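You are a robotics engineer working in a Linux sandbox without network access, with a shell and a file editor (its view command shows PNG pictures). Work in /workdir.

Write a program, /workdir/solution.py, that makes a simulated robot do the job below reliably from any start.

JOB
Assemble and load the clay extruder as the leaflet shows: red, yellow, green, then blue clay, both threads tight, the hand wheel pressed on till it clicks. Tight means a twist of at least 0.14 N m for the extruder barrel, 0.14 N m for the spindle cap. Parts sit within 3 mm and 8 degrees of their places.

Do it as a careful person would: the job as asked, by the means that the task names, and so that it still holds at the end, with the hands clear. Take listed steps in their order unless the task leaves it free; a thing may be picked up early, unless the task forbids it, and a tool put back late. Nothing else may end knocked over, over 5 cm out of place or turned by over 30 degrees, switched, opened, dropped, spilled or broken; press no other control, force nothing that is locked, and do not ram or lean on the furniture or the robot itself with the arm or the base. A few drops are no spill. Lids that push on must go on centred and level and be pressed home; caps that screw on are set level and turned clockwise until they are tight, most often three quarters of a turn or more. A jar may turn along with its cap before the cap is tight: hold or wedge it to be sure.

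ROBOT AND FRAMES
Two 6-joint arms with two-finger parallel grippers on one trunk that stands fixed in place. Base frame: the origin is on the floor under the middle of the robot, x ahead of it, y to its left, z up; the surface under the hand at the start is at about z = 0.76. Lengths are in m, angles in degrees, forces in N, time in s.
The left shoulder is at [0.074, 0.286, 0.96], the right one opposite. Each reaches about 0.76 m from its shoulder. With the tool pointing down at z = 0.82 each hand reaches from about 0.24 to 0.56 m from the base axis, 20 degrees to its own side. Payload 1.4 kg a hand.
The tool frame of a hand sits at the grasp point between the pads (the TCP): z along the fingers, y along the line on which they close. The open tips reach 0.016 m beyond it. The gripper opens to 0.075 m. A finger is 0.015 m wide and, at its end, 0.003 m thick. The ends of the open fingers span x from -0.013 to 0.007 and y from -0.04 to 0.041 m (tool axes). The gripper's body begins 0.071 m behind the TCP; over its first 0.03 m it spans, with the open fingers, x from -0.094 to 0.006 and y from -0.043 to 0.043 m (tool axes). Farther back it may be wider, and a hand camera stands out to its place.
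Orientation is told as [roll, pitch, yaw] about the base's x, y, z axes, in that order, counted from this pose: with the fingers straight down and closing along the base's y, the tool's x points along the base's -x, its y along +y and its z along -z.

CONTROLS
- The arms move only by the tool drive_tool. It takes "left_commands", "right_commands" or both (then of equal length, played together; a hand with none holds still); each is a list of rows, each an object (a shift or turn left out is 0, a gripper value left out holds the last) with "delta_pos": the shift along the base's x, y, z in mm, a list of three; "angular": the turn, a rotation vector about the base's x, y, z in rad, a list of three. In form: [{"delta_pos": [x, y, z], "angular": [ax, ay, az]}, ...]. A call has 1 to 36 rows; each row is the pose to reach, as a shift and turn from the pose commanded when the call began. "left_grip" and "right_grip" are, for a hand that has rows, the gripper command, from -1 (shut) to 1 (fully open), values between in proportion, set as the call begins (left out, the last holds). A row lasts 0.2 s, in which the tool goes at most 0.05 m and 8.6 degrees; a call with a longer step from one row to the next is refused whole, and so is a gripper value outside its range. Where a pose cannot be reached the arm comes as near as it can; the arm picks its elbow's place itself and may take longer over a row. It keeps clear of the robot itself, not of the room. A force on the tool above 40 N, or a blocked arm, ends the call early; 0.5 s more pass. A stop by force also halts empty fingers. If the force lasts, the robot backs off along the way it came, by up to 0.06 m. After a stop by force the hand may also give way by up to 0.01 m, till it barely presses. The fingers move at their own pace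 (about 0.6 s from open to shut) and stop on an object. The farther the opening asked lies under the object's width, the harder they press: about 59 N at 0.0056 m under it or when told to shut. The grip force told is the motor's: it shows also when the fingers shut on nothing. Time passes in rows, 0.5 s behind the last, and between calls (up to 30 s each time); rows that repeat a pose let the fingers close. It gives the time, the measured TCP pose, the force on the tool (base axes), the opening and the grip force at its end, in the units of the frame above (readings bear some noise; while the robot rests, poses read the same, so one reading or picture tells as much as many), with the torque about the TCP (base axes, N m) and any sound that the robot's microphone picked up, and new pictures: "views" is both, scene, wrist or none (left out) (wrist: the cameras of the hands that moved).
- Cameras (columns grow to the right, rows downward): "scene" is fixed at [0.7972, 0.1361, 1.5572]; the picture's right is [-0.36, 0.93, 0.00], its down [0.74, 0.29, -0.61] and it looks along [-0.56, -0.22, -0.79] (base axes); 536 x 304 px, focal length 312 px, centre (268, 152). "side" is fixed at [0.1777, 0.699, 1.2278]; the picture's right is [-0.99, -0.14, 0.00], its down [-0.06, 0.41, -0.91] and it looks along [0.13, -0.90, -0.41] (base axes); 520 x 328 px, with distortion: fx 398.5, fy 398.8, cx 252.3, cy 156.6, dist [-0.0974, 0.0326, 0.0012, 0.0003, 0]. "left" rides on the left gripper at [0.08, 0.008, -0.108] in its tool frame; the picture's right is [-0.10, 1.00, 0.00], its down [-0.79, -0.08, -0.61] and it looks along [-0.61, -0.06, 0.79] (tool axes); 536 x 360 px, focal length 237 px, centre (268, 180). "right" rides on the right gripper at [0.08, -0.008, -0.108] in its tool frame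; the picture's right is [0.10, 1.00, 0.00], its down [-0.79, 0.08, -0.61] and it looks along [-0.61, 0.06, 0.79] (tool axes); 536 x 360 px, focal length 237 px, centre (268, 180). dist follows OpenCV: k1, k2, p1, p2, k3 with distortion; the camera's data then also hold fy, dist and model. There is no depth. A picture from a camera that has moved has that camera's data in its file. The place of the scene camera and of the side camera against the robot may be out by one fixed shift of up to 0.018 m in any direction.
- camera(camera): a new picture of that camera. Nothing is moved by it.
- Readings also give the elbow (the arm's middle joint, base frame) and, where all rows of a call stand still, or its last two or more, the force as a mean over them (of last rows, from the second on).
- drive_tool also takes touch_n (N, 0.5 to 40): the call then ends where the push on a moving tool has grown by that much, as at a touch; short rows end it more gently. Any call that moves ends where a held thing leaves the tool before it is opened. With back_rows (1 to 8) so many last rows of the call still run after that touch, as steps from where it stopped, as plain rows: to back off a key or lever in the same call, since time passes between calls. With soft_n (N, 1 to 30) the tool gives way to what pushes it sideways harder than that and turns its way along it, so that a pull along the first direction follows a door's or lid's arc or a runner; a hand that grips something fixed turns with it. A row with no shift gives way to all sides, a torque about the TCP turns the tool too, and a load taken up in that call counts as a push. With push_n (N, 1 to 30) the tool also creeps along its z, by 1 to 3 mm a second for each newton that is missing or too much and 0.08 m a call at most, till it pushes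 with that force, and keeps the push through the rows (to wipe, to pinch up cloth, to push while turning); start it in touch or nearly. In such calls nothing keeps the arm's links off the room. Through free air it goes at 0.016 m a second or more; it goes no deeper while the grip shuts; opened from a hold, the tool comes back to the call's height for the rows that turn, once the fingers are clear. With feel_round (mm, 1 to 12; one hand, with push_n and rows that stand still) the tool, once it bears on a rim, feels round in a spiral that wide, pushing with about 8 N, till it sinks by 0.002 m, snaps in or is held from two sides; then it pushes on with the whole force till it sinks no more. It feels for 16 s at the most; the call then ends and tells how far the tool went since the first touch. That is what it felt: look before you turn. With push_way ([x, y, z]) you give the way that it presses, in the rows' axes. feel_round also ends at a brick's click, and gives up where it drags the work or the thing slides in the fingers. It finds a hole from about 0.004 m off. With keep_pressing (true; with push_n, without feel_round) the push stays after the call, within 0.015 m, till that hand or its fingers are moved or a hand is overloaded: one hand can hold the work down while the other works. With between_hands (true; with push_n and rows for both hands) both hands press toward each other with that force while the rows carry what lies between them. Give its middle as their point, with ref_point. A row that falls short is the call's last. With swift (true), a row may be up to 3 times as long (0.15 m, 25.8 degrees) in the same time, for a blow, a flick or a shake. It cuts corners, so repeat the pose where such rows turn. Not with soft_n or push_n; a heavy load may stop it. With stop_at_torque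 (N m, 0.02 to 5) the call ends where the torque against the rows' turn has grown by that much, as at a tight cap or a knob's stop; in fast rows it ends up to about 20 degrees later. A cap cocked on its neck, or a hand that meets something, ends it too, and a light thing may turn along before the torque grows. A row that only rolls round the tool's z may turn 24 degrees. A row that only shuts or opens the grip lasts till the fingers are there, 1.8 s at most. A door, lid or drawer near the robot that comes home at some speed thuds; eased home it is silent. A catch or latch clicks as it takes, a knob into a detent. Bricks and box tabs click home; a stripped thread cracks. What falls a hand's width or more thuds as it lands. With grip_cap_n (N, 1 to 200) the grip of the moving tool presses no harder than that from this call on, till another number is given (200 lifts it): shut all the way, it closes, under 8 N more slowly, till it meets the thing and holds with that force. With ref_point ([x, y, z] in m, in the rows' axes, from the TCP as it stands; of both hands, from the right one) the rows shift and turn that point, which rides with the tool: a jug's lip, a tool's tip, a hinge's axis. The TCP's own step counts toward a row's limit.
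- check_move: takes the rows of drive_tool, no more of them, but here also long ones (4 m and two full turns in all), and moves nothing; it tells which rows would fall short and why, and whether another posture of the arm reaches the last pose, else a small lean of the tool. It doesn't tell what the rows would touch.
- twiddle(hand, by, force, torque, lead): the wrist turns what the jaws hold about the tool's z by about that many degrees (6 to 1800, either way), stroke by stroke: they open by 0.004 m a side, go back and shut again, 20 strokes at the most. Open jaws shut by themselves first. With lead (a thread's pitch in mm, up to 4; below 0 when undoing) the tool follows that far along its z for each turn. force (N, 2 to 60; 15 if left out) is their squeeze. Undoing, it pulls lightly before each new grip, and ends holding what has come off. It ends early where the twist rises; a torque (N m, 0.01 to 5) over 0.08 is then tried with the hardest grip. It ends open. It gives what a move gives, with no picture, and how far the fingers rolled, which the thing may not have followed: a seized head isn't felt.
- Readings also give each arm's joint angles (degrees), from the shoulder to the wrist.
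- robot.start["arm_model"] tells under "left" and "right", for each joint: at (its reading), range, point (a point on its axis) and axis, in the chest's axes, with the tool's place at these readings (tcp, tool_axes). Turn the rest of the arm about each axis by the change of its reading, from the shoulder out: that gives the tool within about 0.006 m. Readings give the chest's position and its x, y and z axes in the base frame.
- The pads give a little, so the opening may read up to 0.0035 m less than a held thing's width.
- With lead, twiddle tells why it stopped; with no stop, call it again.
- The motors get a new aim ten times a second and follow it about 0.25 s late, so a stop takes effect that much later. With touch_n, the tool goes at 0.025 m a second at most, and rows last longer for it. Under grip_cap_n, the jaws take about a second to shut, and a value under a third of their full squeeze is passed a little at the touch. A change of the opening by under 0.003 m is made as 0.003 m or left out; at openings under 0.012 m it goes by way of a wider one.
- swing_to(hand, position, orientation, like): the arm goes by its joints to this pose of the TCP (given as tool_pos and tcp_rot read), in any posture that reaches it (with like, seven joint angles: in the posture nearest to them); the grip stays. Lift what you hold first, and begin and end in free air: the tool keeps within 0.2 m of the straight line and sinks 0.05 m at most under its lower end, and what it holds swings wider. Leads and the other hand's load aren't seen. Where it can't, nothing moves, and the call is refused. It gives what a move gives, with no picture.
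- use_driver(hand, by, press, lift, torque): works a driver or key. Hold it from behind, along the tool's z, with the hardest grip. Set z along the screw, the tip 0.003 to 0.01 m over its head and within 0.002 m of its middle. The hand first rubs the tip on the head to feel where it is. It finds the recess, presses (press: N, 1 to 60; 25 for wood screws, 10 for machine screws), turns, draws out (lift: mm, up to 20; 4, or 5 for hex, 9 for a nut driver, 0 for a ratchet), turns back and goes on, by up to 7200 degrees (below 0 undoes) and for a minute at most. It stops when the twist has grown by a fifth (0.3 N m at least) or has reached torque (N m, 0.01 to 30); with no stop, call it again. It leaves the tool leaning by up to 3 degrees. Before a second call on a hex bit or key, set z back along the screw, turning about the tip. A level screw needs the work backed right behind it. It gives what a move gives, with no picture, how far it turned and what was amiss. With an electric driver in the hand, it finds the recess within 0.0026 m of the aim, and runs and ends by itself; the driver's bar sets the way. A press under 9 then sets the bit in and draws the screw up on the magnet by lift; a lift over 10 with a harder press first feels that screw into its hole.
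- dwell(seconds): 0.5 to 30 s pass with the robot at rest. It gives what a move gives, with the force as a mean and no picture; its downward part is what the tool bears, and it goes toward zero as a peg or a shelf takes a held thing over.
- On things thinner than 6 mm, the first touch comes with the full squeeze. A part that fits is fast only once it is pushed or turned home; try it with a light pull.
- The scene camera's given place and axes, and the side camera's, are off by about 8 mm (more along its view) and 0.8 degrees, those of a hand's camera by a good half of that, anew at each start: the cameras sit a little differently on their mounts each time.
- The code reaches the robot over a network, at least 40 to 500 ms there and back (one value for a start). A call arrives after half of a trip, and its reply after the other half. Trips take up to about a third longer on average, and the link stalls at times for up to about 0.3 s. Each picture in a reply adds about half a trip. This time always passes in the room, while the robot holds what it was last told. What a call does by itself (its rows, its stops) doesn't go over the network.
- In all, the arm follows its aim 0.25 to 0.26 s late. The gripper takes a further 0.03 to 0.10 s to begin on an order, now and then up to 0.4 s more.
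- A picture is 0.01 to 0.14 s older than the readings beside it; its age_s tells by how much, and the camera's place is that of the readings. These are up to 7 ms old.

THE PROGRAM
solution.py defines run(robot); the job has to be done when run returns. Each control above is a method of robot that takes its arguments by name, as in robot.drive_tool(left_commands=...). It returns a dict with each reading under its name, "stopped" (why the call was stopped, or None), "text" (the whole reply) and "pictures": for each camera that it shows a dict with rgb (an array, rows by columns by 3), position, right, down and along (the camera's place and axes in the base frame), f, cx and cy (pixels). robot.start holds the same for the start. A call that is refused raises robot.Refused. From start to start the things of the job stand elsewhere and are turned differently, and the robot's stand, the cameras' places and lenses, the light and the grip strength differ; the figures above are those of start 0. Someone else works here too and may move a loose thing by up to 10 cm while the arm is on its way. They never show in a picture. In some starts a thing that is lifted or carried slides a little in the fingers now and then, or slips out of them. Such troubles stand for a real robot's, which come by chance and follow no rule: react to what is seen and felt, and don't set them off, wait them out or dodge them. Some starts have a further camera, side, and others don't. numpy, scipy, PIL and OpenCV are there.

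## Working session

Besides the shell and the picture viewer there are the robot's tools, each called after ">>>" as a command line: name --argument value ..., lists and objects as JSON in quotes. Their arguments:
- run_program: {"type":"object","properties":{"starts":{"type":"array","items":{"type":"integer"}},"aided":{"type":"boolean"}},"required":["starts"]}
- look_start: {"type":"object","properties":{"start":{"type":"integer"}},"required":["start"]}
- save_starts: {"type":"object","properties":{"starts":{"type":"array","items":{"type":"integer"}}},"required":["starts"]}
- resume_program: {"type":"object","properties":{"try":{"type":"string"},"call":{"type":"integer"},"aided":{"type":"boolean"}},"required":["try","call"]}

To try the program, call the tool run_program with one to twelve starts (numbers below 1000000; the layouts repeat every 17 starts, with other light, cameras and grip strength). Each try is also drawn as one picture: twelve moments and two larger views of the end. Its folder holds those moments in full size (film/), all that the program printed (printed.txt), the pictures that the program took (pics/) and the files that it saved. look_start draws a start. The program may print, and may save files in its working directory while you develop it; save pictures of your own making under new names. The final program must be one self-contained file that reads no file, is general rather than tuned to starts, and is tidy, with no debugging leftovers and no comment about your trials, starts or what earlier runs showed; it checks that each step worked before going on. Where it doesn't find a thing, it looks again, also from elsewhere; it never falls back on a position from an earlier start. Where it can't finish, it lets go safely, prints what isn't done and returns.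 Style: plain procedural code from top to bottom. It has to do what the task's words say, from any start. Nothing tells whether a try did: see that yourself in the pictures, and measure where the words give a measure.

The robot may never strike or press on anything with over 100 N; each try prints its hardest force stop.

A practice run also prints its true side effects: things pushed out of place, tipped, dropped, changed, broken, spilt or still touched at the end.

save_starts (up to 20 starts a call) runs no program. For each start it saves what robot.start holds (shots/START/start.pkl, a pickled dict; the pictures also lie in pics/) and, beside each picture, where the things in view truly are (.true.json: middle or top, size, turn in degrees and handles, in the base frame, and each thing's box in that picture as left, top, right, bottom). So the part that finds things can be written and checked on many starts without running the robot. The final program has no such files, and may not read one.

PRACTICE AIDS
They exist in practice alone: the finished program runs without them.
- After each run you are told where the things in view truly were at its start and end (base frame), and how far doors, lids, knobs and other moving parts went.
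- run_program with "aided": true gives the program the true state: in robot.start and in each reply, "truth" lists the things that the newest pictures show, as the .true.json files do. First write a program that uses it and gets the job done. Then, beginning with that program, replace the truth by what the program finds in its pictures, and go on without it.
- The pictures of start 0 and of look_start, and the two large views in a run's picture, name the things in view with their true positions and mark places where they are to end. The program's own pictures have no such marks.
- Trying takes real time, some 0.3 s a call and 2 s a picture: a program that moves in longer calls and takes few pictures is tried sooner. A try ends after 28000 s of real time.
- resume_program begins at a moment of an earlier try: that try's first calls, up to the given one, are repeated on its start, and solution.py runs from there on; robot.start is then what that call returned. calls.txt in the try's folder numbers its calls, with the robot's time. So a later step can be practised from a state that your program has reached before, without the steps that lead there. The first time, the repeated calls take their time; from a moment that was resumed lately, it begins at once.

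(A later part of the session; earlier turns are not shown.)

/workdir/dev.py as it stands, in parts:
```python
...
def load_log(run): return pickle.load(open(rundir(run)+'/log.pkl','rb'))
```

```bash
cd /workdir && cat exp/common.py exp/e9.py exp/e10.py exp/e11.py build.py dev.py looks.py z.py; cat runs/019*/printed.txt
```

```text
import pickle, time, json, glob, os, traceback
np.set_printoptions(precision=4,suppress=True,linewidth=170)
class Rec:
    def __init__(s,robot,n0=0):
        s.robot=robot;s.start=robot.start;s.log=[];s.truth={};s.n0=n0;s.t=0
    def __getattr__(s,name):
        def call(**k):
            r=getattr(s.robot,name)(**k)
            e={kk:v for kk,v in r.items() if kk not in('text','pictures')}
            s.log.append(dict(call=name,args=k,r=e,n=s.n0+len(s.log)+1));s.t=r.get('time_s',s.t)
            if r.get('stopped'): print('  STOP',name,r['stopped'])
            ex=[l for l in r['text'].split('\n') if l and not l.startswith(('left','right','chest','time_s'))]
            if ex and name!='camera': print('  TEXT',ex)
            if r.get('truth'): s.truth=r['truth']
            return r
        return call
    def count(s): return s.n0+len(s.log)
def checkpoint(job,tag=''):
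    n=job.robot.count();print('== checkpoint',n,tag,'t=%.0f'%job.robot.t)
    pickle.dump({k:v for k,v in vars(job).items() if k!='robot'},open('ck_%d.pkl'%n,'wb'))
def relink(job):
    for t in job.things:
        t.shape=dict(die=DIE,barrel=BARREL,piston=PISTON,cap=CAP,wheel=WHEEL,stand=STAND,mat=MAT,**{c:PELLET for c in COLOURS}).get(t.name)
def resume(robot,run,n):
    job=Bag(**pickle.load(open(glob.glob('/workdir/runs/%s_*/ck_%d.pkl'%(run,n))[0],'rb')));job.robot=Rec(robot,n);relink(job);refresh(job);return job
def finish(job):
    pickle.dump(job.robot.log,open('log.pkl','wb'))
def true_things(S):
    out={}
    for f in sorted(glob.glob('/workdir/shots/%d/pics/*.true.json'%(S%17))):
        for t in json.load(open(f))['things']: out[(t['name'],tuple(t['centre']))]=t
    return list(out.values())
def truth_of(job,word): return [(t['centre'],t.get('tilt'),t.get('yaw')) for t in job.robot.truth if word in t['name']]
def ax(yaw,tilt): return heading(yaw*DEG)*np.sin(tilt*DEG)+EZ*np.cos(tilt*DEG)
_look=look
def look(job,arm,parts=(),view=None):
    c=None;t=time.process_time()
    view=take_view(job,arm) if view is None else view
    n=job.robot.count();c0=view.camera;before=[world_pose(p) for p in parts]
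    pickle.dump(({k:v for k,v in vars(job).items() if k!='robot'},view.rgb.astype(np.uint8),view.f,arm.name,[p.name for p in parts]),open('look_%d.pkl'%n,'wb'))
    v=_look(job,arm,parts,view)
    print('  look',n,arm.name,{k:round(float(x),2) for k,x in v.support.items()},(twist_between(c0,v.camera)/[MM,MM,MM,DEG,DEG,DEG]).round(1),[((place_of(p)-b[:3,3])/MM).round(1) for p,b in zip(parts,before)],'%.1fs'%(time.process_time()-t))
    im=cv2.resize(v.rgb.astype(np.uint8),None,fx=2,fy=2,interpolation=cv2.INTER_CUBIC)
    for th in scenery(job)+list(parts):
        for u in project(v,seen_edges(job,v,th,world_pose(th),v.camera)[:,:3]): cv2.circle(im,(int(u[0]*2+1),int(u[1]*2+1)),1,(255,0,255),-1)
    cv2.imwrite('look_%d.jpg'%n,im[::-1,::-1,::-1]);return v
def exp_job(robot,S,poses):
    T=true_things(S);st=[t for t in T if t['name']=='extruder stand'][0]
    job=Bag(robot=Rec(robot),random=np.random.default_rng(0),cov=np.zeros((0,0)),things=[])
    job.arms=[new_arm(job,robot.start,h) for h in HANDS]
    job.board=new_thing(job,'mat',MAT,pose([st['centre'][0]-.05,st['centre'][1],BOARD_TOP]))
    job.stand=new_thing(job,'stand',STAND,pose([*st['centre'][:2],BOARD_TOP]));job.stand.state='loose'
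    new_parts(job)
    for name,m in poses.items():
        put(job,getattr(job,name),'loose',None,m,np.array([4,4,.3])*MM,np.array([1,1,8])*DEG)
    for arm in job.arms:
        v=new_view(job,arm,robot.start['pictures'][arm.name]);accept(job,v,search(job,v,new_fit(job,v,[arm]),(5,3,2)))
    return job
def calibrate(job,arm,N=4):
    Q=viewpoints(job,arm,place_of(job.stand)+[0,0,.02],.2,.33);Q=Q[(tool_pose(arm,Q)@arm.camera.pose)[:,2,3]>.93];Q=Q[tool_pose(arm,Q)[:,2,3]>.9]
    done=[]
    for i in range(N):
        q=Q[np.argmax(np.min([norm((Q-d)*[2,1,1,1,1,.5]) for d in done],0))] if done else Q[np.argmin(abs(Q[:,4:]).sum(1))]
        done.append(q);travel(job,arm,q);print('err',((arm.q-q)/DEG).round(1));look(job,arm)
    travel(job,arm,rest_joints(arm))
POSES10=dict(die=pose([.332,-.037,.7745]),red=pose([.436,-.088,.778]),yellow=pose([.342,.085,.778]),green=pose([.303,.038,.778]),blue=pose([.335,.146,.778]),
  piston=pose([.362,.293,.776]),wheel=pose([.351,-.278,.782]),barrel=along_axis([.416,.244,.788],ax(88,95)),cap=along_axis([.512,-.156,.783],ax(75,107)))
def show(job,arm,tag):
    r=job.reading;print(tag,'q',(arm.q/DEG).round(1),'F',r.get(arm.name+'_mean force',r[arm.name+'_force']),'T',r[arm.name+'_ft_torque'],'w',arm.opening,'tcp',place_of(arm),'hd',round(bearing(tool_pose(arm)[:3,2]-tool_pose(arm)[:3,0])/DEG,1))

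def refresh(job):
    j=Bag(cov=np.zeros((0,0)),things=[]);new_parts(j)
    for a,b in zip(job.parts,j.parts):
        for k,v in vars(b).items():
            if k not in('pose','parent','slots','state') and (not hasattr(a,k) or k in('width','squeeze','bare','waist','pad')): setattr(a,k,v)
def drop_in(job,part,height):
    t=time.process_time()
    g=best_grip(job,part,world_pose(part),seat_merits(job,part));print(g.arm.name,g.lean/DEG,g.q/DEG,g.merit,time.process_time()-t);arm=g.arm;o=other_arm(job,arm)
    pick(job,part,g);print('width',g.arm.opening,job.reading[arm.name+'_grasp_force']);checkpoint(job,'picked')
    align(job,g.arm,part,.7*MM);print([t for t in job.robot.truth if t['centre'][2]>.9 and 'leaflet' not in t['name']],truth_of(job,'barrel'),place_of(part));checkpoint(job,'aligned');show(job,arm,'aligned')
    r=lower_to(job,g.arm,part,seat_of(job,part)[2,3]-part.bare+1*MM,free=False);show(job,arm,'low');print(lower_end(part))
    look(job,o,[part]);print([t['centre'] for t in job.robot.truth if t['centre'][2]>.83 and 'leaflet' not in t['name']])
    set_grip(job,g.arm,part.width+.014,rows=3);g.arm.held=None
    put(job,part,'fitted',job.stand,world_pose(job.stand)@pose(EZ*height),np.array([.7,.7,1.5])*MM,np.ones(3)*DEG)
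    slide(job,g.arm,shifted(tool_pose(g.arm),EZ*.04),.02);look(job,o,[part]);print([(t['name'],t['centre'],t.get('tilt')) for t in job.robot.truth if t['centre'][2]>.83 and 'leaflet' not in t['name']]);checkpoint(job,part.name+' in')
def run(robot):
    job=resume(robot,'016',289);L,R=job.arms;arm=L;o=R;part=job.barrel
    try:
        drive(job,arm,[arm.q+arm.sag]);set_grip(job,arm,.06,200,2);arm.held=None
        doubt(job,job.stand,np.array([2,2,0])*MM,np.array([0,0,2])*DEG)
        put(job,part,'fitted',job.stand,world_pose(job.stand)@pose(EZ*.1),np.ones(3)*.2*MM,np.zeros(3))
        T=tool_pose(arm);slide(job,arm,shifted(T,-T[:3,2]*.06),.02);look(job,arm);checkpoint(job,'barrel on')
        for i,c in enumerate(COLOURS[:2]):
            drop_in(job,getattr(job,c),.0655+.009+.018*i)
    except Exception: traceback.print_exc(file=__import__('sys').stdout)
    finish(job)
def drop_in(job,part,height):
    t=time.process_time()
    g=best_grip(job,part,world_pose(part),seat_merits(job,part));print(g.arm.name,g.lean/DEG,g.q/DEG,g.merit,time.process_time()-t);arm=g.arm;o=other_arm(job,arm)
    pick(job,part,g);print('width',g.arm.opening,job.reading[arm.name+'_grasp_force']);checkpoint(job,'picked')
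    align(job,g.arm,part,.7*MM);print([t for t in job.robot.truth if t['centre'][2]>.92 and 'leaflet' not in t['name']],truth_of(job,'barrel'),place_of(part));checkpoint(job,'aligned');show(job,arm,'aligned')
    r=lower_to(job,g.arm,part,seat_of(job,part)[2,3]-part.bare+1*MM,free=False);show(job,arm,'low');print(lower_end(part))
    look(job,o,[part]);print([t['centre'] for t in job.robot.truth if t['centre'][2]>.83 and 'leaflet' not in t['name']])
    set_grip(job,g.arm,part.width+.014,rows=3);g.arm.held=None
    put(job,part,'fitted',job.stand,world_pose(job.stand)@pose(EZ*height),np.array([.7,.7,1.5])*MM,np.ones(3)*DEG)
    slide(job,g.arm,shifted(tool_pose(g.arm),EZ*.04),.02);look(job,o,[part]);print([(t['name'],t['centre'],t.get('tilt')) for t in job.robot.truth if t['centre'][2]>.83 and 'leaflet' not in t['name']]);checkpoint(job,part.name+' in')
def closeups(job,point,els,parts=()):
    for arm in job.arms:
        for el,d in els:
            Q=viewpoints(job,arm,point,d-.015,d+.015,4000)
            if not len(Q): continue
            e=unit((tool_pose(arm,Q)@arm.camera.pose)[:,:3,3]-point);i=np.argsort(abs(np.arcsin(e[:,2])-el*DEG))[:8]
            i=max(i,key=lambda k:share_in_sight(job,arm,Q[k],point+np.outer(np.linspace(-.06,.05,8),EZ),job.parts+[job.stand]))
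            try: travel(job,arm,Q[i]);look(job,arm,parts)
            except Trouble as t: print(t)
        travel(job,arm,rest_joints(arm))
def run(robot):
    job=resume(robot,'017',344);L,R=job.arms
    try:
        closeups(job,place_of(job.barrel),[(0,.15),(20,.15),(45,.16)]);checkpoint(job,'seen')
        for i,c in ((2,'green'),(3,'blue')):
            drop_in(job,getattr(job,c),.0655+.009+.018*i)
        drop_in(job,job.piston,.0655+.072+.007)
    except Exception: traceback.print_exc(file=__import__('sys').stdout)
    finish(job)
def prep(job):
    put(job,job.barrel,'fitted',job.stand,world_pose(job.stand)@pose(EZ*.1),.1*MM,0.)
    for a in job.arms: job.cov[a.slots,a.slots]+=np.diag(np.tile([.7*MM]*3+[.15*DEG]*3,8)**2);doubt(job,a.camera,1.5*MM,.2*DEG)
    doubt(job,job.board,MM*np.array([1,1,0]));doubt(job,job.stand,MM*np.array([1,1,0]))
def run(robot):
    job=resume(robot,'018',454);L,R=job.arms;prep(job);part=job.cap
    def tell(tag):
        show(job,arm,tag);job.robot.camera(camera='scene');print('   ',truth_of(job,'cap'),truth_of(job,'barrel'),truth_of(job,'stand'))
    try:
        for arm in job.arms: calibrate(job,arm,3)
        put(job,part,'loose',None,along_axis([.514,-.157,.783],ax(68,107)),np.array([5,5,.5])*MM,np.array([1,1,10])*DEG)
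        go_and_face(job,R,np.array([place_of(part)]),.13,.18,lambda e:unit(e-place_of(part))[:,2],[part]);look(job,R,[part])
        print(place_of(part),bearing(axis_of(part))/DEG,np.arccos(axis_of(part)[2])/DEG);checkpoint(job,'seen')
        for _ in range(3):
            g=choose_grip(job,part);print(g.arm.name,g.lean,g.merit);arm=g.arm;o=other_arm(job,arm)
            pick(job,part,g);print('width',g.arm.opening);tell('picked');checkpoint(job,'picked')
            if seat_merit(job,arm,part,inverse(part.pose))[1]>-3: break
            set_down(job,arm,part);tell('down');print(place_of(part),bearing(axis_of(part))/DEG);look(job,arm,[part]);print(place_of(part),bearing(axis_of(part))/DEG);checkpoint(job,'down')
        align(job,g.arm,part,.7*MM);print(truth_of(job,'cap'),truth_of(job,'stand'),place_of(part));checkpoint(job,'aligned');show(job,arm,'aligned')
        lower_to(job,arm,part,seat_of(job,part)[2,3]-8*MM,free=False);tell('low');print(depth_in_seat(job,part))
        press(job,arm,part.pad,4,1*MM);tell('pressed');print(depth_in_seat(job,part));relax(job,arm)
        look(job,o,[part]);print(depth_in_seat(job,part));checkpoint(job,'low')
    except Exception: traceback.print_exc(file=__import__('sys').stdout)
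    finish(job)
import sys,glob
files=sorted(glob.glob('/workdir/src/[a-x]_*.py'))+sys.argv[1:]
open('/workdir/solution.py','w').write('\n\n'.join(open(f).read().rstrip('\n')+'\n' for f in files))
import glob
for f in sorted(glob.glob('/workdir/src/[a-x]_*.py')): exec(compile(open(f).read(),f,'exec'))
import pickle,time,sys
np.set_printoptions(precision=4,suppress=True,linewidth=170)
def draw(im,uv,col,sc=1):
    for u in uv:
        if abs(u).max()<5000: cv2.circle(im,(int((u[0]+.5)*sc),int((u[1]+.5)*sc)),1,col,-1)
def up(view,sc=1): return cv2.resize(view.rgb.astype(np.uint8),None,fx=sc,fy=sc,interpolation=cv2.INTER_CUBIC)
def sheet(ims,cols,name='v/a.png'):
    H=max(i.shape[0] for i in ims);W=max(i.shape[1] for i in ims)
    ims=[np.pad(i,((0,H-i.shape[0]),(0,W-i.shape[1]),(0,0))) for i in ims]
    while len(ims)%cols: ims.append(ims[0]*0)
    cv2.imwrite(name,np.vstack([np.hstack(ims[i:i+cols]) for i in range(0,len(ims),cols)])[:,:,::-1])
def crop(im,u,r):
    p=np.pad(im,((r,r),(r,r),(0,0)));x=int(np.clip(u[0],0,im.shape[1]));y=int(np.clip(u[1],0,im.shape[0]));return p[y:y+2*r,x:x+2*r].copy()
def blank_job(st):
    job=Bag(random=np.random.default_rng(0),cov=np.zeros((0,0)),things=[]);job.arms=[new_arm(job,st,h) for h in HANDS];return job
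def start(S): return pickle.load(open('/workdir/shots/%d/start.pkl'%S,'rb'))
def relink(job):
    for t in job.things:
        t.shape=dict(die=DIE,barrel=BARREL,piston=PISTON,cap=CAP,wheel=WHEEL,stand=STAND,mat=MAT,**{c:PELLET for c in COLOURS}).get(t.name)
def rundir(run): return glob.glob('/workdir/runs/%s_start%s'%(tuple(run.split(':')) if ':' in run else (run,'*')))[0]
def view_of(job,arm,rgb,f):
    c=frames(arm,arm.q,False)[6]@arm.mount
    return new_view(job,arm,dict(rgb=rgb,f=f,cx=268,cy=180,position=c[:3,3],right=c[:3,0],down=c[:3,1],along=c[:3,2]))
def load_look(run,n):
    d,rgb,f,hand,names=pickle.load(open(rundir(run)+'/look_%d.pkl'%n,'rb'));job=Bag(**d);relink(job);arm=job.arms[HANDS.index(hand)]
    return job,arm,view_of(job,arm,rgb,f),[getattr(job,x) for x in names]
def load_ck(run,n):
    job=Bag(**pickle.load(open(rundir(run)+'/ck_%d.pkl'%n,'rb')));relink(job);return job
def load_log(run): return pickle.load(open(rundir(run)+'/log.pkl','rb'))
import sys,cv2,glob,numpy as np
d=glob.glob('runs/%s_*'%sys.argv[1].split(':')[0]) if ':' not in sys.argv[1] else glob.glob('runs/%s_start%s'%tuple(sys.argv[1].split(':')))
sc=float(sys.argv[2]);cols=int(sys.argv[3]);ims=[]
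for n in sys.argv[4:]:
    n,*c=n.split(',');im=cv2.imread('%s/look_%s.jpg'%(d[0],n))
    if c: x0,y0,x1,y1=map(int,c);im=im[y0:y1,x0:x1]
    im=cv2.resize(im,None,fx=sc,fy=sc,interpolation=cv2.INTER_AREA if sc<1 else cv2.INTER_CUBIC);cv2.putText(im,n,(4,16),0,.55,(0,255,255),1);ims.append(im)
H=max(i.shape[0] for i in ims);W=max(i.shape[1] for i in ims);ims=[np.pad(i,((0,H-i.shape[0]),(0,W-i.shape[1]),(0,0))) for i in ims]
while len(ims)%cols: ims.append(ims[0]*0)
cv2.imwrite('v/a.png',np.vstack([np.hstack(ims[i:i+cols]) for i in range(0,len(ims),cols)]))
from dev import *
# z.py RUN N[:names] ... zoom about the parts
run=sys.argv[1];ims=[];R=int(sys.argv[2])
for a in sys.argv[3:]:
    job,arm,v,parts=load_look(run,int(a.split(':')[0]))
    look(job,arm,parts,v);print(a,{k:round(x,2) for k,x in v.support.items()})
    target=getattr(job,a.split(':')[1]) if ':' in a else parts[0]
    sc=int(round(280/R));im=up(v,sc);raw=im.copy()
    for th in scenery(job)+parts: draw(im,project(v,seen_edges(job,v,th,world_pose(th),v.camera)[:,:3]),(255,0,255),sc)
    u=(project(v,place_of(target))+.5)*sc
    ims+=[crop(raw,u,R*sc)[::-1,::-1],crop(im,u,R*sc)[::-1,::-1]]
sheet(ims,4)
err [ 0.1 -0.2 -1.   0.4  0.1 -0.2]
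  look 456 left {'mat': 0.96, 'stand': 0.83, 'barrel': 0.81} [ 3.5  0.  -3.4 -0.2 -0.1  0. ] [] 0.1s
err [-0.6  0.8 -0.  -0.8  0.4  0.8]
  look 458 left {'mat': 0.93, 'stand': 0.87, 'barrel': 0.78} [ 0.3 -2.1  0.3 -0.2 -0.3  0.1] [] 0.1s
err [-0.1  0.5 -0.3  0.7 -0.  -0.4]
  look 460 left {'mat': 0.93, 'stand': 0.9, 'barrel': 0.79} [-1.5  1.3 -0.   0.2  0.4 -0.1] [] 0.1s
err [-0.3 -0.  -0.3  0.2  0.3  0.6]
  look 463 right {'mat': 0.95, 'stand': 0.9, 'barrel': 0.86} [ 2.7  1.9 -3.   0.2  0.   0.2] [] 0.1s
err [-0.  -0.4  0.   0.1  0.2  0.2]
  look 465 right {'mat': 0.94, 'stand': 0.82, 'barrel': 0.85} [ 2.   0.5  0.7 -0.2 -0.   0. ] [] 0.1s
err [-0.3 -1.2  1.8 -0.7  0.   0.2]
  look 467 right {'mat': 0.94, 'stand': 0.78, 'barrel': 0.8} [-1.6  2.6 -0.3 -0.   0.  -0.2] [] 0.1s
  look 470 right {'mat': 0.93, 'stand': 0.74, 'barrel': 0.1, 'cap': 0.75} [ 0.1  0.8  1.8  0.3 -0.1 -0. ] [array([-0.7, -1.3,  0. ])] 0.1s
[ 0.5133 -0.1583  0.783 ] 75.61695908288125 107.51748017139991
== checkpoint 470 seen t=802
right 95 0.8034209343264498
  look 472 right {'mat': 0.91, 'stand': 0.0, 'barrel': 0.0, 'cap': 0.76} [-0.3  1.  -0.4  0.1 -0.1 -0.1] [array([ 0.3, -0.2, -0.1])] 0.1s
  look 474 right {'mat': 0.78, 'stand': 0.0, 'barrel': 0.0, 'cap': 0.72} [ 0.   1.   0.4  0.1 -0.1  0.1] [array([ 0. , -0.1,  0. ])] 0.1s
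width 0.0388
picked q [ 23.3  64.  -51.   -8.4 -13.9  56.6] F [3.1, 1.7, -0.3] T [0.03, 0.01, 0.02] w 0.0388 tcp [ 0.511  -0.1815  0.8542] hd 64.5
    [([0.518, -0.155, 0.843], 106, 62.0)] [([0.471, 0.008, 0.869], 0, -153.0)] [([0.471, 0.008, 0.799], 0, -91.0)]
== checkpoint 481 picked t=820
  look 484 right {'mat': 0.0, 'stand': 0.0, 'barrel': 0.73, 'cap': 0.66} [ 0.5 -1.7 -0.7 -0.2  0.1 -0.3] [array([ 0.9, -1. ,  0.4])] 0.1s
  look 485 left {'mat': 0.86, 'stand': 0.88, 'barrel': 0.86, 'cap': 0.75} [-0.3 -0.3 -0.6  0.   0.   0. ] [array([0.3, 0.3, 0.6])] 0.1s
align cap 25.32 [2.49 1.86 0.  ] 1.64
  look 494 right {'mat': 0.0, 'stand': 0.0, 'barrel': 0.65, 'cap': 0.72} [-1.1  1.1  0.  -0.   0.1  0.3] [array([-1. ,  1.6,  0.2])] 0.1s
  look 495 left {'mat': 0.86, 'stand': 0.88, 'barrel': 0.86, 'cap': 0.65} [-0.1 -0.  -0.1  0.  -0.   0. ] [array([-0.1,  0. ,  0.3])] 0.2s
align cap 40.62 [1.93 0.54 0.  ] 2.02
  look 504 right {'mat': 0.0, 'stand': 0.0, 'barrel': 0.73, 'cap': 0.75} [-0.2  0.1  0.   0.   0.1  0. ] [array([ 0.2,  0.2, -0.1])] 0.1s
  look 505 left {'mat': 0.85, 'stand': 0.88, 'barrel': 0.85, 'cap': 0.73} [-0.2 -0.1 -0.  -0.  -0.  -0. ] [array([0.1, 0.1, 0.4])] 0.1s
align cap 8.18 [ 1.23  1.74 -0.  ] 1.72
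  look 513 right {'mat': 0.0, 'stand': 0.0, 'barrel': 0.71, 'cap': 0.76} [-0.1  0.1  0.1 -0.   0.   0. ] [array([-0. ,  0.2,  0.1])] 0.1s
  look 514 left {'mat': 0.86, 'stand': 0.9, 'barrel': 0.85, 'cap': 0.72} [-0.1  0.   0.1  0.  -0.   0. ] [array([-0.1, -0. ,  0. ])] 0.2s
align cap 8.37 [ 1.13  2.04 -0.  ] 1.71
  look 522 right {'mat': 0.0, 'stand': 0.0, 'barrel': 0.73, 'cap': 0.77} [ 0.2 -0.4  0.  -0.   0.  -0.1] [array([ 0.4, -0.4, -0.1])] 0.1s
  look 523 left {'mat': 0.87, 'stand': 0.91, 'barrel': 0.86, 'cap': 0.74} [-0.2  0.1  0.1  0.  -0.   0. ] [array([-0.1, -0.1, -0. ])] 0.2s
align cap 8.59 [ 0.88  2.55 -0.  ] 1.71
  look 531 right {'mat': 0.0, 'stand': 0.0, 'barrel': 0.7, 'cap': 0.76} [ 0.2 -0.4  0.1 -0.   0.  -0.1] [array([ 0.4, -0.5, -0. ])] 0.1s
  look 532 left {'mat': 0.87, 'stand': 0.89, 'barrel': 0.87, 'cap': 0.68} [-0.1  0.1 -0.   0.  -0.   0. ] [array([-0. ,  0. ,  0.1])] 0.1s
align cap 9.72 [ 1.13  2.28 -0.  ] 1.82
  look 540 right {'mat': 0.0, 'stand': 0.0, 'barrel': 0.72, 'cap': 0.76} [-0.5  0.4 -0.1 -0.   0.   0.1] [array([-0.4,  0.7, -0.1])] 0.1s
  look 541 left {'mat': 0.86, 'stand': 0.9, 'barrel': 0.86, 'cap': 0.65} [-0.1  0.1 -0.  -0.  -0.   0. ] [array([-0.3, -0.2, -0.2])] 0.1s
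align cap 9.77 [ 1.47  2.31 -0.  ] 1.82
  look 549 right {'mat': 0.0, 'stand': 0.0, 'barrel': 0.71, 'cap': 0.75} [-0.2  0.1  0.1 -0.   0.   0. ] [array([-0.1,  0.3,  0.1])] 0.1s
  look 550 left {'mat': 0.87, 'stand': 0.9, 'barrel': 0.86, 'cap': 0.62} [-0.1 -0.   0.  -0.  -0.  -0. ] [array([-0.1, -0. ,  0.1])] 0.1s
align cap 10.04 [1.62 2.31 0.  ] 1.76
  look 558 right {'mat': 0.0, 'stand': 0.0, 'barrel': 0.72, 'cap': 0.73} [ 0.8 -0.9  0.4  0.  -0.  -0.2] [array([ 0.9, -1.1,  0.5])] 0.1s
  look 559 left {'mat': 0.88, 'stand': 0.89, 'barrel': 0.87, 'cap': 0.63} [-0.1  0.   0.   0.  -0.   0. ] [array([-0.2, -0.1, -0.1])] 0.2s
align cap 10.21 [ 0.47  3.9  -0.  ] 1.92
  look 567 right {'mat': 0.0, 'stand': 0.0, 'barrel': 0.71, 'cap': 0.75} [-0.5  0.4 -0.3 -0.   0.1  0.1] [array([-0.4,  0.7, -0.4])] 0.1s
  look 568 left {'mat': 0.88, 'stand': 0.88, 'barrel': 0.85, 'cap': 0.62} [-0.  0. -0.  0. -0.  0.] [array([0. , 0. , 0.2])] 0.1s
align cap 10.43 [ 1.61  2.66 -0.  ] 1.75
Traceback (most recent call last):
  File "solution.py", line 1390, in run
    align(job,g.arm,part,.7*MM);print(truth_of(job,'cap'),truth_of(job,'stand'),place_of(part));checkpoint(job,'aligned');show(job,arm,'aligned')
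    ~~~~~^^^^^^^^^^^^^^^^^^^^^^
  File "solution.py", line 1248, in align
    raise Trouble("the %s would not line up with its seat" % part.name)
<run_path>.Trouble: the cap would not line up with its seat
```

```bash
cd /workdir && cat > t26.py <<'E'
from dev import *
L=load_log('019')
for e in L:
    if e['n']>=482 and e['n']<515 and e['call']=='drive_tool':
        r=e['r'];print(e['n'],[k for k in e['args']],len(e['args'].get('right_commands',e['args'].get('left_commands'))),r['right_joint angles'],r['right_tool_pos'],r['right_force'],r['stopped'])
E
python t26.py; python looks.py 019 0.6 2 484 485 504 505
```

```text
482 ['right_commands'] 27 [35.2, 30.2, 0.0, 132.7, -75.6, 88.2, -2.1] [0.486, 0.0057, 0.9388] [-1.0, -1.9, -0.8] None
483 ['left_commands'] 12 [35.2, 30.2, 0.0, 132.6, -75.6, 88.2, -2.1] [0.4863, 0.0058, 0.9392] [-0.4, -1.9, -1.5] None
486 ['right_commands'] 6 [35.2, 31.9, 0.0, 132.6, -75.5, 88.1, -2.1] [0.4856, 0.0056, 0.9241] [0.4, 0.7, -1.6] None
487 ['right_commands'] 2 [35.2, 31.9, 0.0, 132.6, -76.2, 88.5, -2.1] [0.4869, 0.0045, 0.9275] [0.5, 0.3, -2.3] None
488 ['right_commands'] 2 [35.1, 31.9, 0.0, 132.6, -76.8, 88.5, -2.1] [0.4877, 0.0038, 0.9297] [0.3, 0.3, -0.8] None
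489 ['right_commands'] 2 [35.0, 31.9, 0.0, 132.6, -77.5, 87.6, -2.1] [0.4871, 0.0055, 0.9327] [1.7, 1.7, -3.0] None
490 ['right_commands'] 2 [35.0, 31.9, 0.0, 132.6, -78.8, 87.6, -2.1] [0.4877, 0.0058, 0.9386] [0.8, 1.0, -2.4] None
491 ['right_commands'] 2 [34.9, 31.9, 0.0, 132.6, -80.4, 87.6, -2.0] [0.4883, 0.0057, 0.9452] [2.3, 1.8, -2.5] None
492 ['right_commands'] 2 [34.8, 31.9, 0.0, 132.6, -81.7, 87.6, -2.0] [0.489, 0.005, 0.9508] [1.9, 2.9, -3.7] None
493 ['right_commands'] 2 [34.7, 31.9, 0.0, 132.6, -82.4, 87.2, -2.0] [0.4891, 0.0057, 0.9534] [0.8, 2.6, -3.6] None
496 ['right_commands'] 7 [34.7, 35.7, 0.0, 132.6, -82.2, 87.2, -2.1] [0.4879, 0.0046, 0.9196] [-0.6, 0.9, -3.0] None
497 ['right_commands'] 2 [34.9, 35.6, 0.0, 132.6, -82.2, 87.5, -2.0] [0.4876, 0.0048, 0.9199] [1.0, 0.4, -2.5] None
498 ['right_commands'] 2 [34.9, 35.6, 0.0, 132.6, -82.5, 88.0, -2.1] [0.4882, 0.004, 0.9213] [0.1, 0.4, -1.1] None
499 ['right_commands'] 2 [34.8, 35.6, 0.0, 132.6, -82.5, 87.9, -2.0] [0.4887, 0.0032, 0.9211] [1.8, -0.4, -2.5] None
500 ['right_commands'] 2 [34.7, 35.6, 0.0, 132.6, -82.5, 87.8, -2.0] [0.4888, 0.0031, 0.9212] [0.0, 0.6, -1.1] None
501 ['right_commands'] 2 [34.7, 35.6, 0.0, 132.6, -82.5, 87.5, -2.0] [0.4883, 0.0037, 0.9212] [1.1, 1.5, -4.1] None
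502 ['right_commands'] 2 [34.7, 35.6, 0.0, 132.6, -82.5, 87.5, -2.1] [0.4883, 0.0036, 0.9212] [0.6, 0.4, -2.3] None
503 ['right_commands'] 2 [34.7, 35.6, 0.0, 132.7, -82.5, 87.5, -2.1] [0.4883, 0.0036, 0.9212] [1.3, 0.3, -3.3] None
506 ['right_commands'] 2 [34.7, 35.6, 0.0, 132.7, -82.5, 87.4, -2.0] [0.4883, 0.0036, 0.9213] [0.7, 0.2, -1.2] None
507 ['right_commands'] 2 [34.7, 35.6, 0.0, 132.7, -82.5, 87.4, -2.1] [0.4883, 0.0036, 0.9213] [1.1, 1.3, -1.5] None
508 ['right_commands'] 2 [34.7, 35.6, 0.0, 132.7, -82.5, 87.4, -2.1] [0.4883, 0.0036, 0.9213] [0.8, 1.9, -2.7] None
509 ['right_commands'] 2 [34.7, 35.5, 0.0, 132.7, -82.5, 87.4, -2.1] [0.4883, 0.0035, 0.9213] [1.1, 1.1, -3.8] None
510 ['right_commands'] 2 [34.7, 35.5, 0.0, 132.7, -82.5, 87.4, -2.1] [0.4883, 0.0034, 0.9213] [1.3, 0.1, -2.3] None
511 ['right_commands'] 2 [34.7, 35.5, 0.0, 132.7, -82.5, 87.4, -2.1] [0.4883, 0.0034, 0.9214] [0.1, 1.1, -2.5] None
512 ['right_commands'] 2 [34.6, 35.5, 0.0, 132.7, -82.5, 87.4, -2.1] [0.4885, 0.0033, 0.9213] [0.8, 1.5, -2.4] None
```

View /workdir/v/a.png

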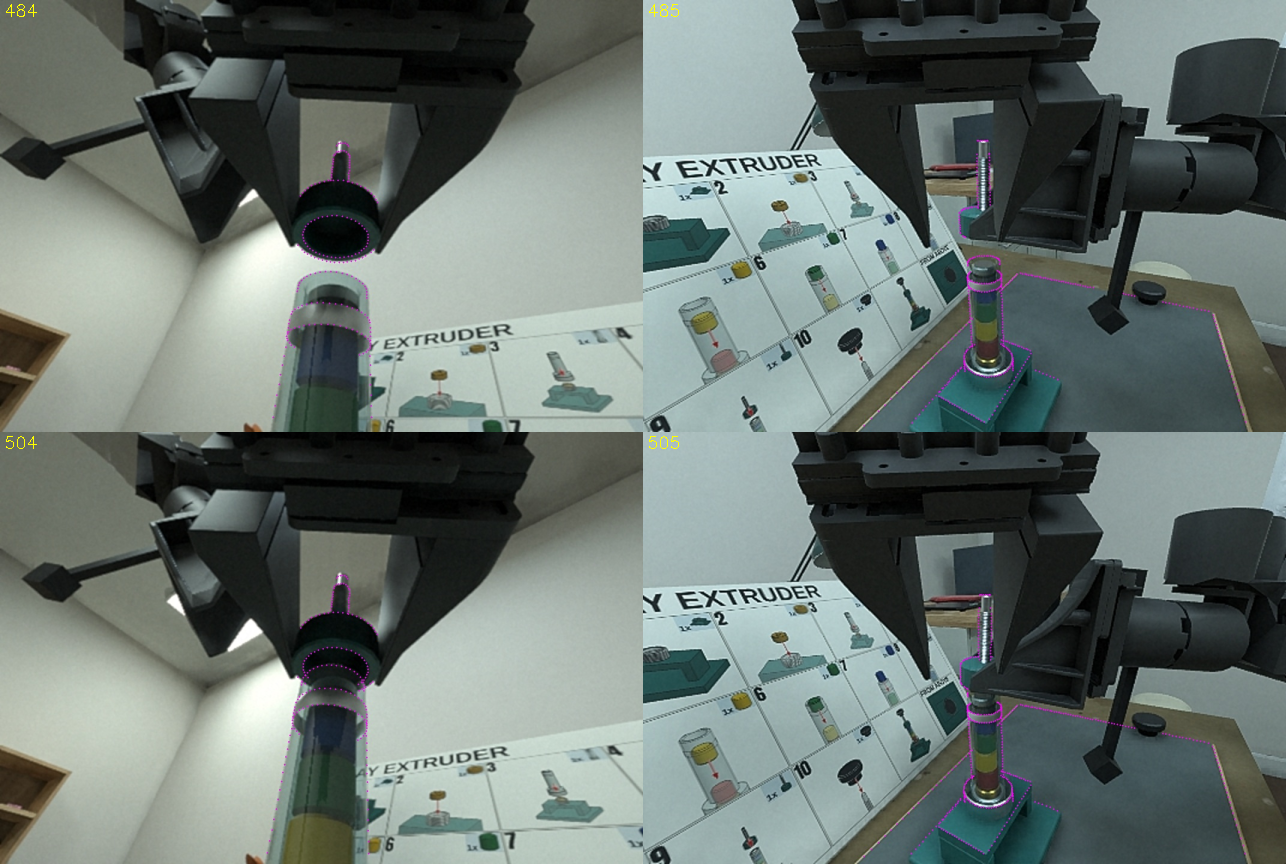

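```bash
cd /workdir && cat exp/e6.py exp/e7.py exp/e8.py; grep -v "^  look" runs/016*/printed.txt | cut -c1-230 | head -90
```

```text
def show(job,arm,tag):
    r=job.reading;print(tag,'q',(arm.q/DEG).round(1),'F',r.get(arm.name+'_mean force',r[arm.name+'_force']),'T',r[arm.name+'_ft_torque'],'w',arm.opening,'tcp',place_of(arm),'hd',round(bearing(tool_pose(arm)[:3,2]-tool_pose(arm)[:3,0])/DEG,1))
def run(robot):
    job=resume(robot,'010',55);L,R=job.arms
    try:
        put(job,job.die,'fitted',job.stand,world_pose(job.stand)@pose(EZ*BOSS_TOP),np.ones(3)*.2*MM,np.zeros(3))
        part=job.barrel
        put(job,part,'loose',None,along_axis([.437,.246,.788],ax(88,95)),np.array([5,5,.5])*MM,np.array([1,1,10])*DEG)
        put(job,job.cap,'loose',None,along_axis([.513,-.157,.783],ax(75,107)),np.array([5,5,.5])*MM,np.array([1,1,10])*DEG)
        go_and_face(job,L,np.array([place_of(part)]),.15,.22,lambda e:unit(e-place_of(part))[:,2],[part]);look(job,L,[part])
        print(place_of(part),bearing(axis_of(part))/DEG,np.arccos(axis_of(part)[2])/DEG)
        g=best_grip(job,part,world_pose(part),seat_merits(job,part));print(g.arm.name,g.lean/DEG,g.q/DEG,g.merit);arm=g.arm;o=other_arm(job,arm)
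        pick(job,part,g);print('width',g.arm.opening);checkpoint(job,'picked')
        align(job,g.arm,part,.7*MM);print(truth_of(job,'barrel'),truth_of(job,'stand'),place_of(part));checkpoint(job,'aligned');show(job,arm,'aligned')
        for d in (3,8,14):
            lower_to(job,g.arm,part,seat_of(job,part)[2,3]-d*MM,free=False);show(job,arm,'low');print(lower_end(part))
            look(job,o,[part]);print(truth_of(job,'barrel'),truth_of(job,'stand'));checkpoint(job,'low')
    except Exception: traceback.print_exc(file=__import__('sys').stdout)
    finish(job)
def run(robot):
    job=resume(robot,'013',97);L,R=job.arms;arm=L;o=R;part=job.barrel
    def tell(tag):
        show(job,arm,tag);job.robot.camera(camera='scene');print('   ',truth_of(job,'barrel'),truth_of(job,'stand'))
    try:
        travel(job,R,rest_joints(R))
        stroke(job,arm,part,-20*DEG,5);tell('s')
        stroke(job,arm,part,-25*DEG,5);tell('s')
        for k in range(4):
            set_grip(job,arm,part.width,200,1) if False else drive(job,arm,[arm.q+arm.sag],)
            set_grip(job,arm,.055,200,2);tell('open')
            axis=place_of(job.stand)
            T=tool_pose(arm);h=bearing(T[:3,2]-T[:3,0]);target=bearing(axis-arm.base)+45*DEG
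            follow(job,arm,arc(arm,axis,wrapped(target-h)),.03)
            doubt(job,job.stand,np.array([2,2,0])*MM,np.array([0,0,2])*DEG)
            set_grip(job,arm,0,45,6);tell('shut')
            for i in range(3):
                stroke(job,arm,job.stand and Bag(name='x',parent=None,pose=pose(axis),pad=part.pad),-30*DEG,5);tell('s')
            checkpoint(job,'stroke %d'%k)
    except Exception: traceback.print_exc(file=__import__('sys').stdout)
    finish(job)
def run(robot):
    job=resume(robot,'015',235);L,R=job.arms;arm=L;o=R;part=job.barrel
    def tell(tag):
        show(job,arm,tag);job.robot.camera(camera='scene');print('   ',truth_of(job,'barrel'),truth_of(job,'stand'))
    try:
        axis=np.array([.471,.008,.870])
        def ideal(h): return pose(axis,turn(EZ*h))@grip_in_part(part,0.,65*DEG)
        for k in range(4):
            drive(job,arm,[arm.q+arm.sag]);set_grip(job,arm,.055,200,2);tell('open')
            T=tool_pose(arm);h=bearing(T[:3,2]-T[:3,0]);target=bearing(axis-arm.base)+45*DEG
            q,room=joints_for(arm,np.array([ideal(x) for x in np.linspace(h,target,30)]))
            follow(job,arm,q,.03)
            set_grip(job,arm,0,45,6);tell('shut')
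            for i in range(6):
                stroke(job,arm,Bag(name='x',parent=None,pose=pose(axis),pad=part.pad),-15*DEG,5);tell('s')
            checkpoint(job,'stroke %d'%k)
            if abs(truth_of(job,'stand')[0][2]+90)>8: break
    except Exception: traceback.print_exc(file=__import__('sys').stdout)
    finish(job)
open q [-22.3  30.6  16.6 -95.3 -50.7 -34.1] F [1.9, -0.5, -0.3] T [0.02, 0.06, -0.02] w 0.0547 tcp [0.4657 0.0148 0.8867] hd -81.9
    [([0.471, 0.008, 0.87], 0, 57.0)] [([0.471, 0.008, 0.799], 0, -91.0)]
shut q [-49.1  30.   17.3 -95.4  50.6  37. ] F [-0.28, 1.01, -0.25] T [-0.08, 0.01, 0.0] w 0.0266 tcp [0.4671 0.0043 0.8854] hd 9.8
    [([0.471, 0.008, 0.87], 0, 56.0)] [([0.471, 0.008, 0.799], 0, -91.0)]
s q [ -45.7   25.3   28.3 -112.3   35.6   21.7] F [4.77, -4.79, 2.89] T [0.06, 0.35, 0.15] w 0.0266 tcp [0.4662 0.0056 0.8843] hd -5.7
    [([0.47, 0.008, 0.87], 0, 41.0)] [([0.471, 0.008, 0.799], 0, -91.0)]
s q [ -41.2   22.8   34.3 -120.9   19.    11.1] F [3.07, -3.67, 3.39] T [0.02, 0.18, 0.15] w 0.0266 tcp [0.4658 0.0078 0.8838] hd -20.4
    [([0.47, 0.008, 0.87], 0, 26.0)] [([0.471, 0.008, 0.799], 0, -91.0)]
s q [ -35.7   21.9   36.6 -124.     0.9    2. ] F [3.84, -3.83, 2.7] T [0.09, 0.18, 0.14] w 0.0266 tcp [0.4655 0.0104 0.8838] hd -35.3
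    [([0.47, 0.008, 0.87], 0, 11.0)] [([0.47, 0.008, 0.799], 0, -91.0)]
s q [ -30.3   23.2   34.4 -121.4  -17.6   -7.1] F [-8.12, 4.38, 8.28] T [0.07, -0.03, 0.12] w 0.0266 tcp [0.4654 0.0125 0.8816] hd -50.5
    [([0.471, 0.008, 0.87], 0, -4.0)] [([0.471, 0.008, 0.799], 0, -91.0)]
s q [ -25.6   25.9   28.6 -113.7  -34.9  -17.8] F [-8.17, 4.01, 8.94] T [0.27, 0.01, 0.15] w 0.0266 tcp [0.4653 0.0146 0.8815] hd -65.6
    [([0.471, 0.008, 0.87], 0, -19.0)] [([0.471, 0.008, 0.799], 0, -91.0)]
s q [-22.2  31.   17.2 -96.3 -50.4 -33.7] F [-8.83, 3.54, 7.42] T [0.07, -0.31, 0.12] w 0.0266 tcp [0.4662 0.0163 0.8819] hd -81.3
    [([0.471, 0.008, 0.87], 0, -35.0)] [([0.471, 0.008, 0.799], 0, -91.0)]
== checkpoint 253 stroke 0 t=449
open q [-22.4  30.8  17.  -96.3 -50.6 -33.7] F [0.4, 0.4, -0.4] T [0.02, 0.0, -0.06] w 0.0547 tcp [0.4657 0.0141 0.8845] hd -81.8
    [([0.471, 0.008, 0.87], 0, -35.0)] [([0.471, 0.008, 0.799], 0, -91.0)]
shut q [-49.   29.8  17.7 -96.2  50.1  36.2] F [1.45, -1.08, 0.0] T [0.1, 0.01, -0.02] w 0.0266 tcp [0.4674 0.0041 0.8862] hd 9.1
    [([0.471, 0.008, 0.87], 0, -36.0)] [([0.471, 0.008, 0.799], 0, -91.0)]
s q [ -45.6   25.5   28.  -112.2   35.7   21.6] F [3.24, -4.58, 2.22] T [0.01, 0.04, 0.14] w 0.0266 tcp [0.4673 0.0055 0.8849] hd -5.7
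    [([0.471, 0.008, 0.87], 0, -51.0)] [([0.471, 0.008, 0.799], 0, -91.0)]
s q [ -41.2   22.8   34.1 -120.8   19.1   10.9] F [3.22, -3.97, 3.58] T [0.05, 0.11, 0.14] w 0.0266 tcp [0.4666 0.0075 0.8847] hd -20.5
    [([0.471, 0.008, 0.87], 0, -65.0)] [([0.471, 0.008, 0.799], 0, -91.0)]
s q [ -35.8   22.    36.4 -124.     1.1    2. ] F [4.01, -3.85, 3.48] T [0.25, 0.36, 0.16] w 0.0266 tcp [0.4661 0.0098 0.8844] hd -35.3
    [([0.471, 0.008, 0.87], 0, -80.0)] [([0.471, 0.008, 0.799], 0, -91.0)]
s q [ -30.2   23.2   34.3 -121.5  -17.9   -7.3] F [-8.03, 4.12, 8.21] T [0.05, -0.13, 0.13] w 0.0266 tcp [0.4657 0.012  0.8825] hd -50.8
    [([0.471, 0.008, 0.869], 0, -95.0)] [([0.471, 0.008, 0.799], 0, -91.0)]
s q [ -25.5   26.1   28.  -113.1  -35.8  -18.5] F [-8.58, 4.15, 7.12] T [-0.31, -0.33, 0.15] w 0.0266 tcp [0.4654 0.0135 0.8824] hd -66.6
    [([0.471, 0.008, 0.869], 0, -111.0)] [([0.471, 0.008, 0.799], 0, -91.0)]
s q [-22.2  31.1  16.7 -95.9 -50.9 -34.2] F [-8.62, 3.67, 7.49] T [0.14, -0.32, 0.12] w 0.0266 tcp [0.4659 0.015  0.8828] hd -82.0
    [([0.471, 0.008, 0.869], 0, -126.0)] [([0.471, 0.008, 0.799], 0, -91.0)]
== checkpoint 271 stroke 1 t=480
open q [-22.3  31.   16.6 -96.  -51.  -34.1] F [-1.8, 0.3, -0.6] T [-0.02, -0.08, -0.02] w 0.0543 tcp [0.4664 0.014  0.8849] hd -82.3
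    [([0.471, 0.008, 0.869], 0, -127.0)] [([0.471, 0.008, 0.799], 0, -91.0)]
shut q [-48.9  29.8  17.5 -95.8  50.   36.4] F [0.89, 0.2, -0.28] T [0.02, 0.03, -0.01] w 0.0266 tcp [0.4674 0.0039 0.8864] hd 9.2
    [([0.471, 0.008, 0.869], 0, -127.0)] [([0.471, 0.008, 0.799], 0, -91.0)]
s q [ -45.6   25.3   28.  -112.    35.5   21.7] F [4.04, -5.8, 2.36] T [0.17, 0.05, 0.28] w 0.0266 tcp [0.4672 0.0055 0.8853] hd -5.7
    [([0.471, 0.008, 0.869], 0, -141.0)] [([0.471, 0.008, 0.799], 0, -91.0)]
s q [ -41.5   23.    33.9 -120.8   20.7   12.1] F [2.51, -6.92, 3.33] T [0.32, 0.1, 0.97] w 0.0266 tcp [0.4671 0.0076 0.8847] hd -18.7
    [([0.471, 0.008, 0.869], 0, -153.0)] [([0.471, 0.008, 0.799], 0, -91.0)]
s q [ -37.    22.5   36.1 -124.7    5.3    4.7] F [3.89, -7.32, 2.27] T [0.39, 0.25, 1.01] w 0.0274 tcp [0.4684 0.008  0.8847] hd -31.2
    [([0.47, 0.008, 0.869], 0, -153.0)] [([0.47, 0.008, 0.799], 0, -91.0)]
s q [ -32.1   23.6   34.7 -123.9  -11.9   -3.6] F [-5.69, 0.14, 6.84] T [0.16, -0.17, 0.59] w 0.0262 tcp [0.4696 0.0073 0.8828] hd -45.5
    [([0.47, 0.008, 0.869], 0, -153.0)] [([0.47, 0.008, 0.799], 0, -91.0)]
s q [ -27.8   26.1   29.7 -118.2  -28.2  -12.1] F [-7.55, 0.79, 8.16] T [0.37, -0.07, 0.66] w 0.0266 tcp [0.4705 0.0056 0.8825] hd -59.4
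    [([0.471, 0.008, 0.869], 0, -153.0)] [([0.471, 0.008, 0.799], 0, -91.0)]
s q [ -24.5   30.1   20.5 -105.5  -44.   -24.4] F [-8.19, 1.72, 7.28] T [0.14, -0.28, 0.5] w 0.0258 tcp [0.4694 0.0034 0.8829] hd -74.6
    [([0.471, 0.008, 0.869], 0, -153.0)] [([0.471, 0.008, 0.799], 0, -91.0)]
== checkpoint 289 stroke 2 t=510
open q [ -24.8   30.    20.4 -105.7  -44.   -24.2] F [-2.8, 0.7, -0.2] T [-0.03, -0.09, 0.02] w 0.0547 tcp [0.4694 0.001  0.8851] hd -74.9
    [([0.471, 0.008, 0.869], 0, -153.0)] [([0.471, 0.008, 0.799], 0, -91.0)]
shut q [-49.1  30.1  17.7 -96.3  50.4  36.5] F [0.56, 0.18, -0.2] T [0.14, 0.0, 0.1] w 0.0266 tcp [0.4667 0.0038 0.8839] hd 9.3
    [([0.471, 0.008, 0.869], 0, -153.0)] [([0.471, 0.008, 0.799], 0, -92.0)]
s q [ -46.    25.8   28.4 -113.    36.7   22.8] F [4.15, -8.37, 1.96] T [0.4, 0.37, 1.01] w 0.0274 tcp [0.4659 0.0048 0.8825] hd -4.4
    [([0.467, 0.007, 0.869], 0, -157.0)] [([0.467, 0.007, 0.799], 0, -95.0)]
s q [ -41.9   23.2   34.7 -122.1   20.1   11.6] F [2.99, -5.96, 3.12] T [0.38, 0.17, 0.33] w 0.0266 tcp [0.4636 0.0041 0.8823] hd -20.0
    [([0.463, 0.006, 0.869], 0, -160.0)] [([0.463, 0.006, 0.799], 0, -98.0)]
s q [ -37.2   22.8   36.8 -126.2    3.5    3.9] F [6.1, -9.05, 0.31] T [0.32, 0.3, 0.8] w 0.0266 tcp [0.4639 0.0033 0.8822] hd -33.4
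    [([0.462, 0.006, 0.869], 0, -161.0)] [([0.462, 0.006, 0.799], 0, -100.0)]
s q [ -32.2   24.2   34.8 -124.5  -14.4   -4.4] F [-5.63, 0.57, 7.17] T [0.27, 0.02, 0.47] w 0.0262 tcp [0.4645 0.0018 0.8802] hd -48.2
    [([0.462, 0.006, 0.869], 0, -162.0)] [([0.462, 0.006, 0.799], 0, -100.0)]
s q [ -28.1   26.7   29.4 -117.9  -30.8  -13.3] F [-6.2, -0.71, 6.99] T [0.4, -0.02, 0.67] w 0.0258 tcp [ 0.4641 -0.0003  0.88  ] hd -62.4
    [([0.462, 0.006, 0.869], 0, -162.0)] [([0.462, 0.006, 0.799], 0, -100.0)]
s q [ -25.1   30.9   19.5 -103.7  -46.7  -26.8] F [-7.88, 0.2, 6.79] T [0.26, -0.25, 0.35] w 0.0255 tcp [ 0.4617 -0.0034  0.8805] hd -78.3
    [([0.462, 0.006, 0.869], 0, -162.0)] [([0.462, 0.006, 0.799], 0, -100.0)]
== checkpoint 307 stroke 3 t=541
```

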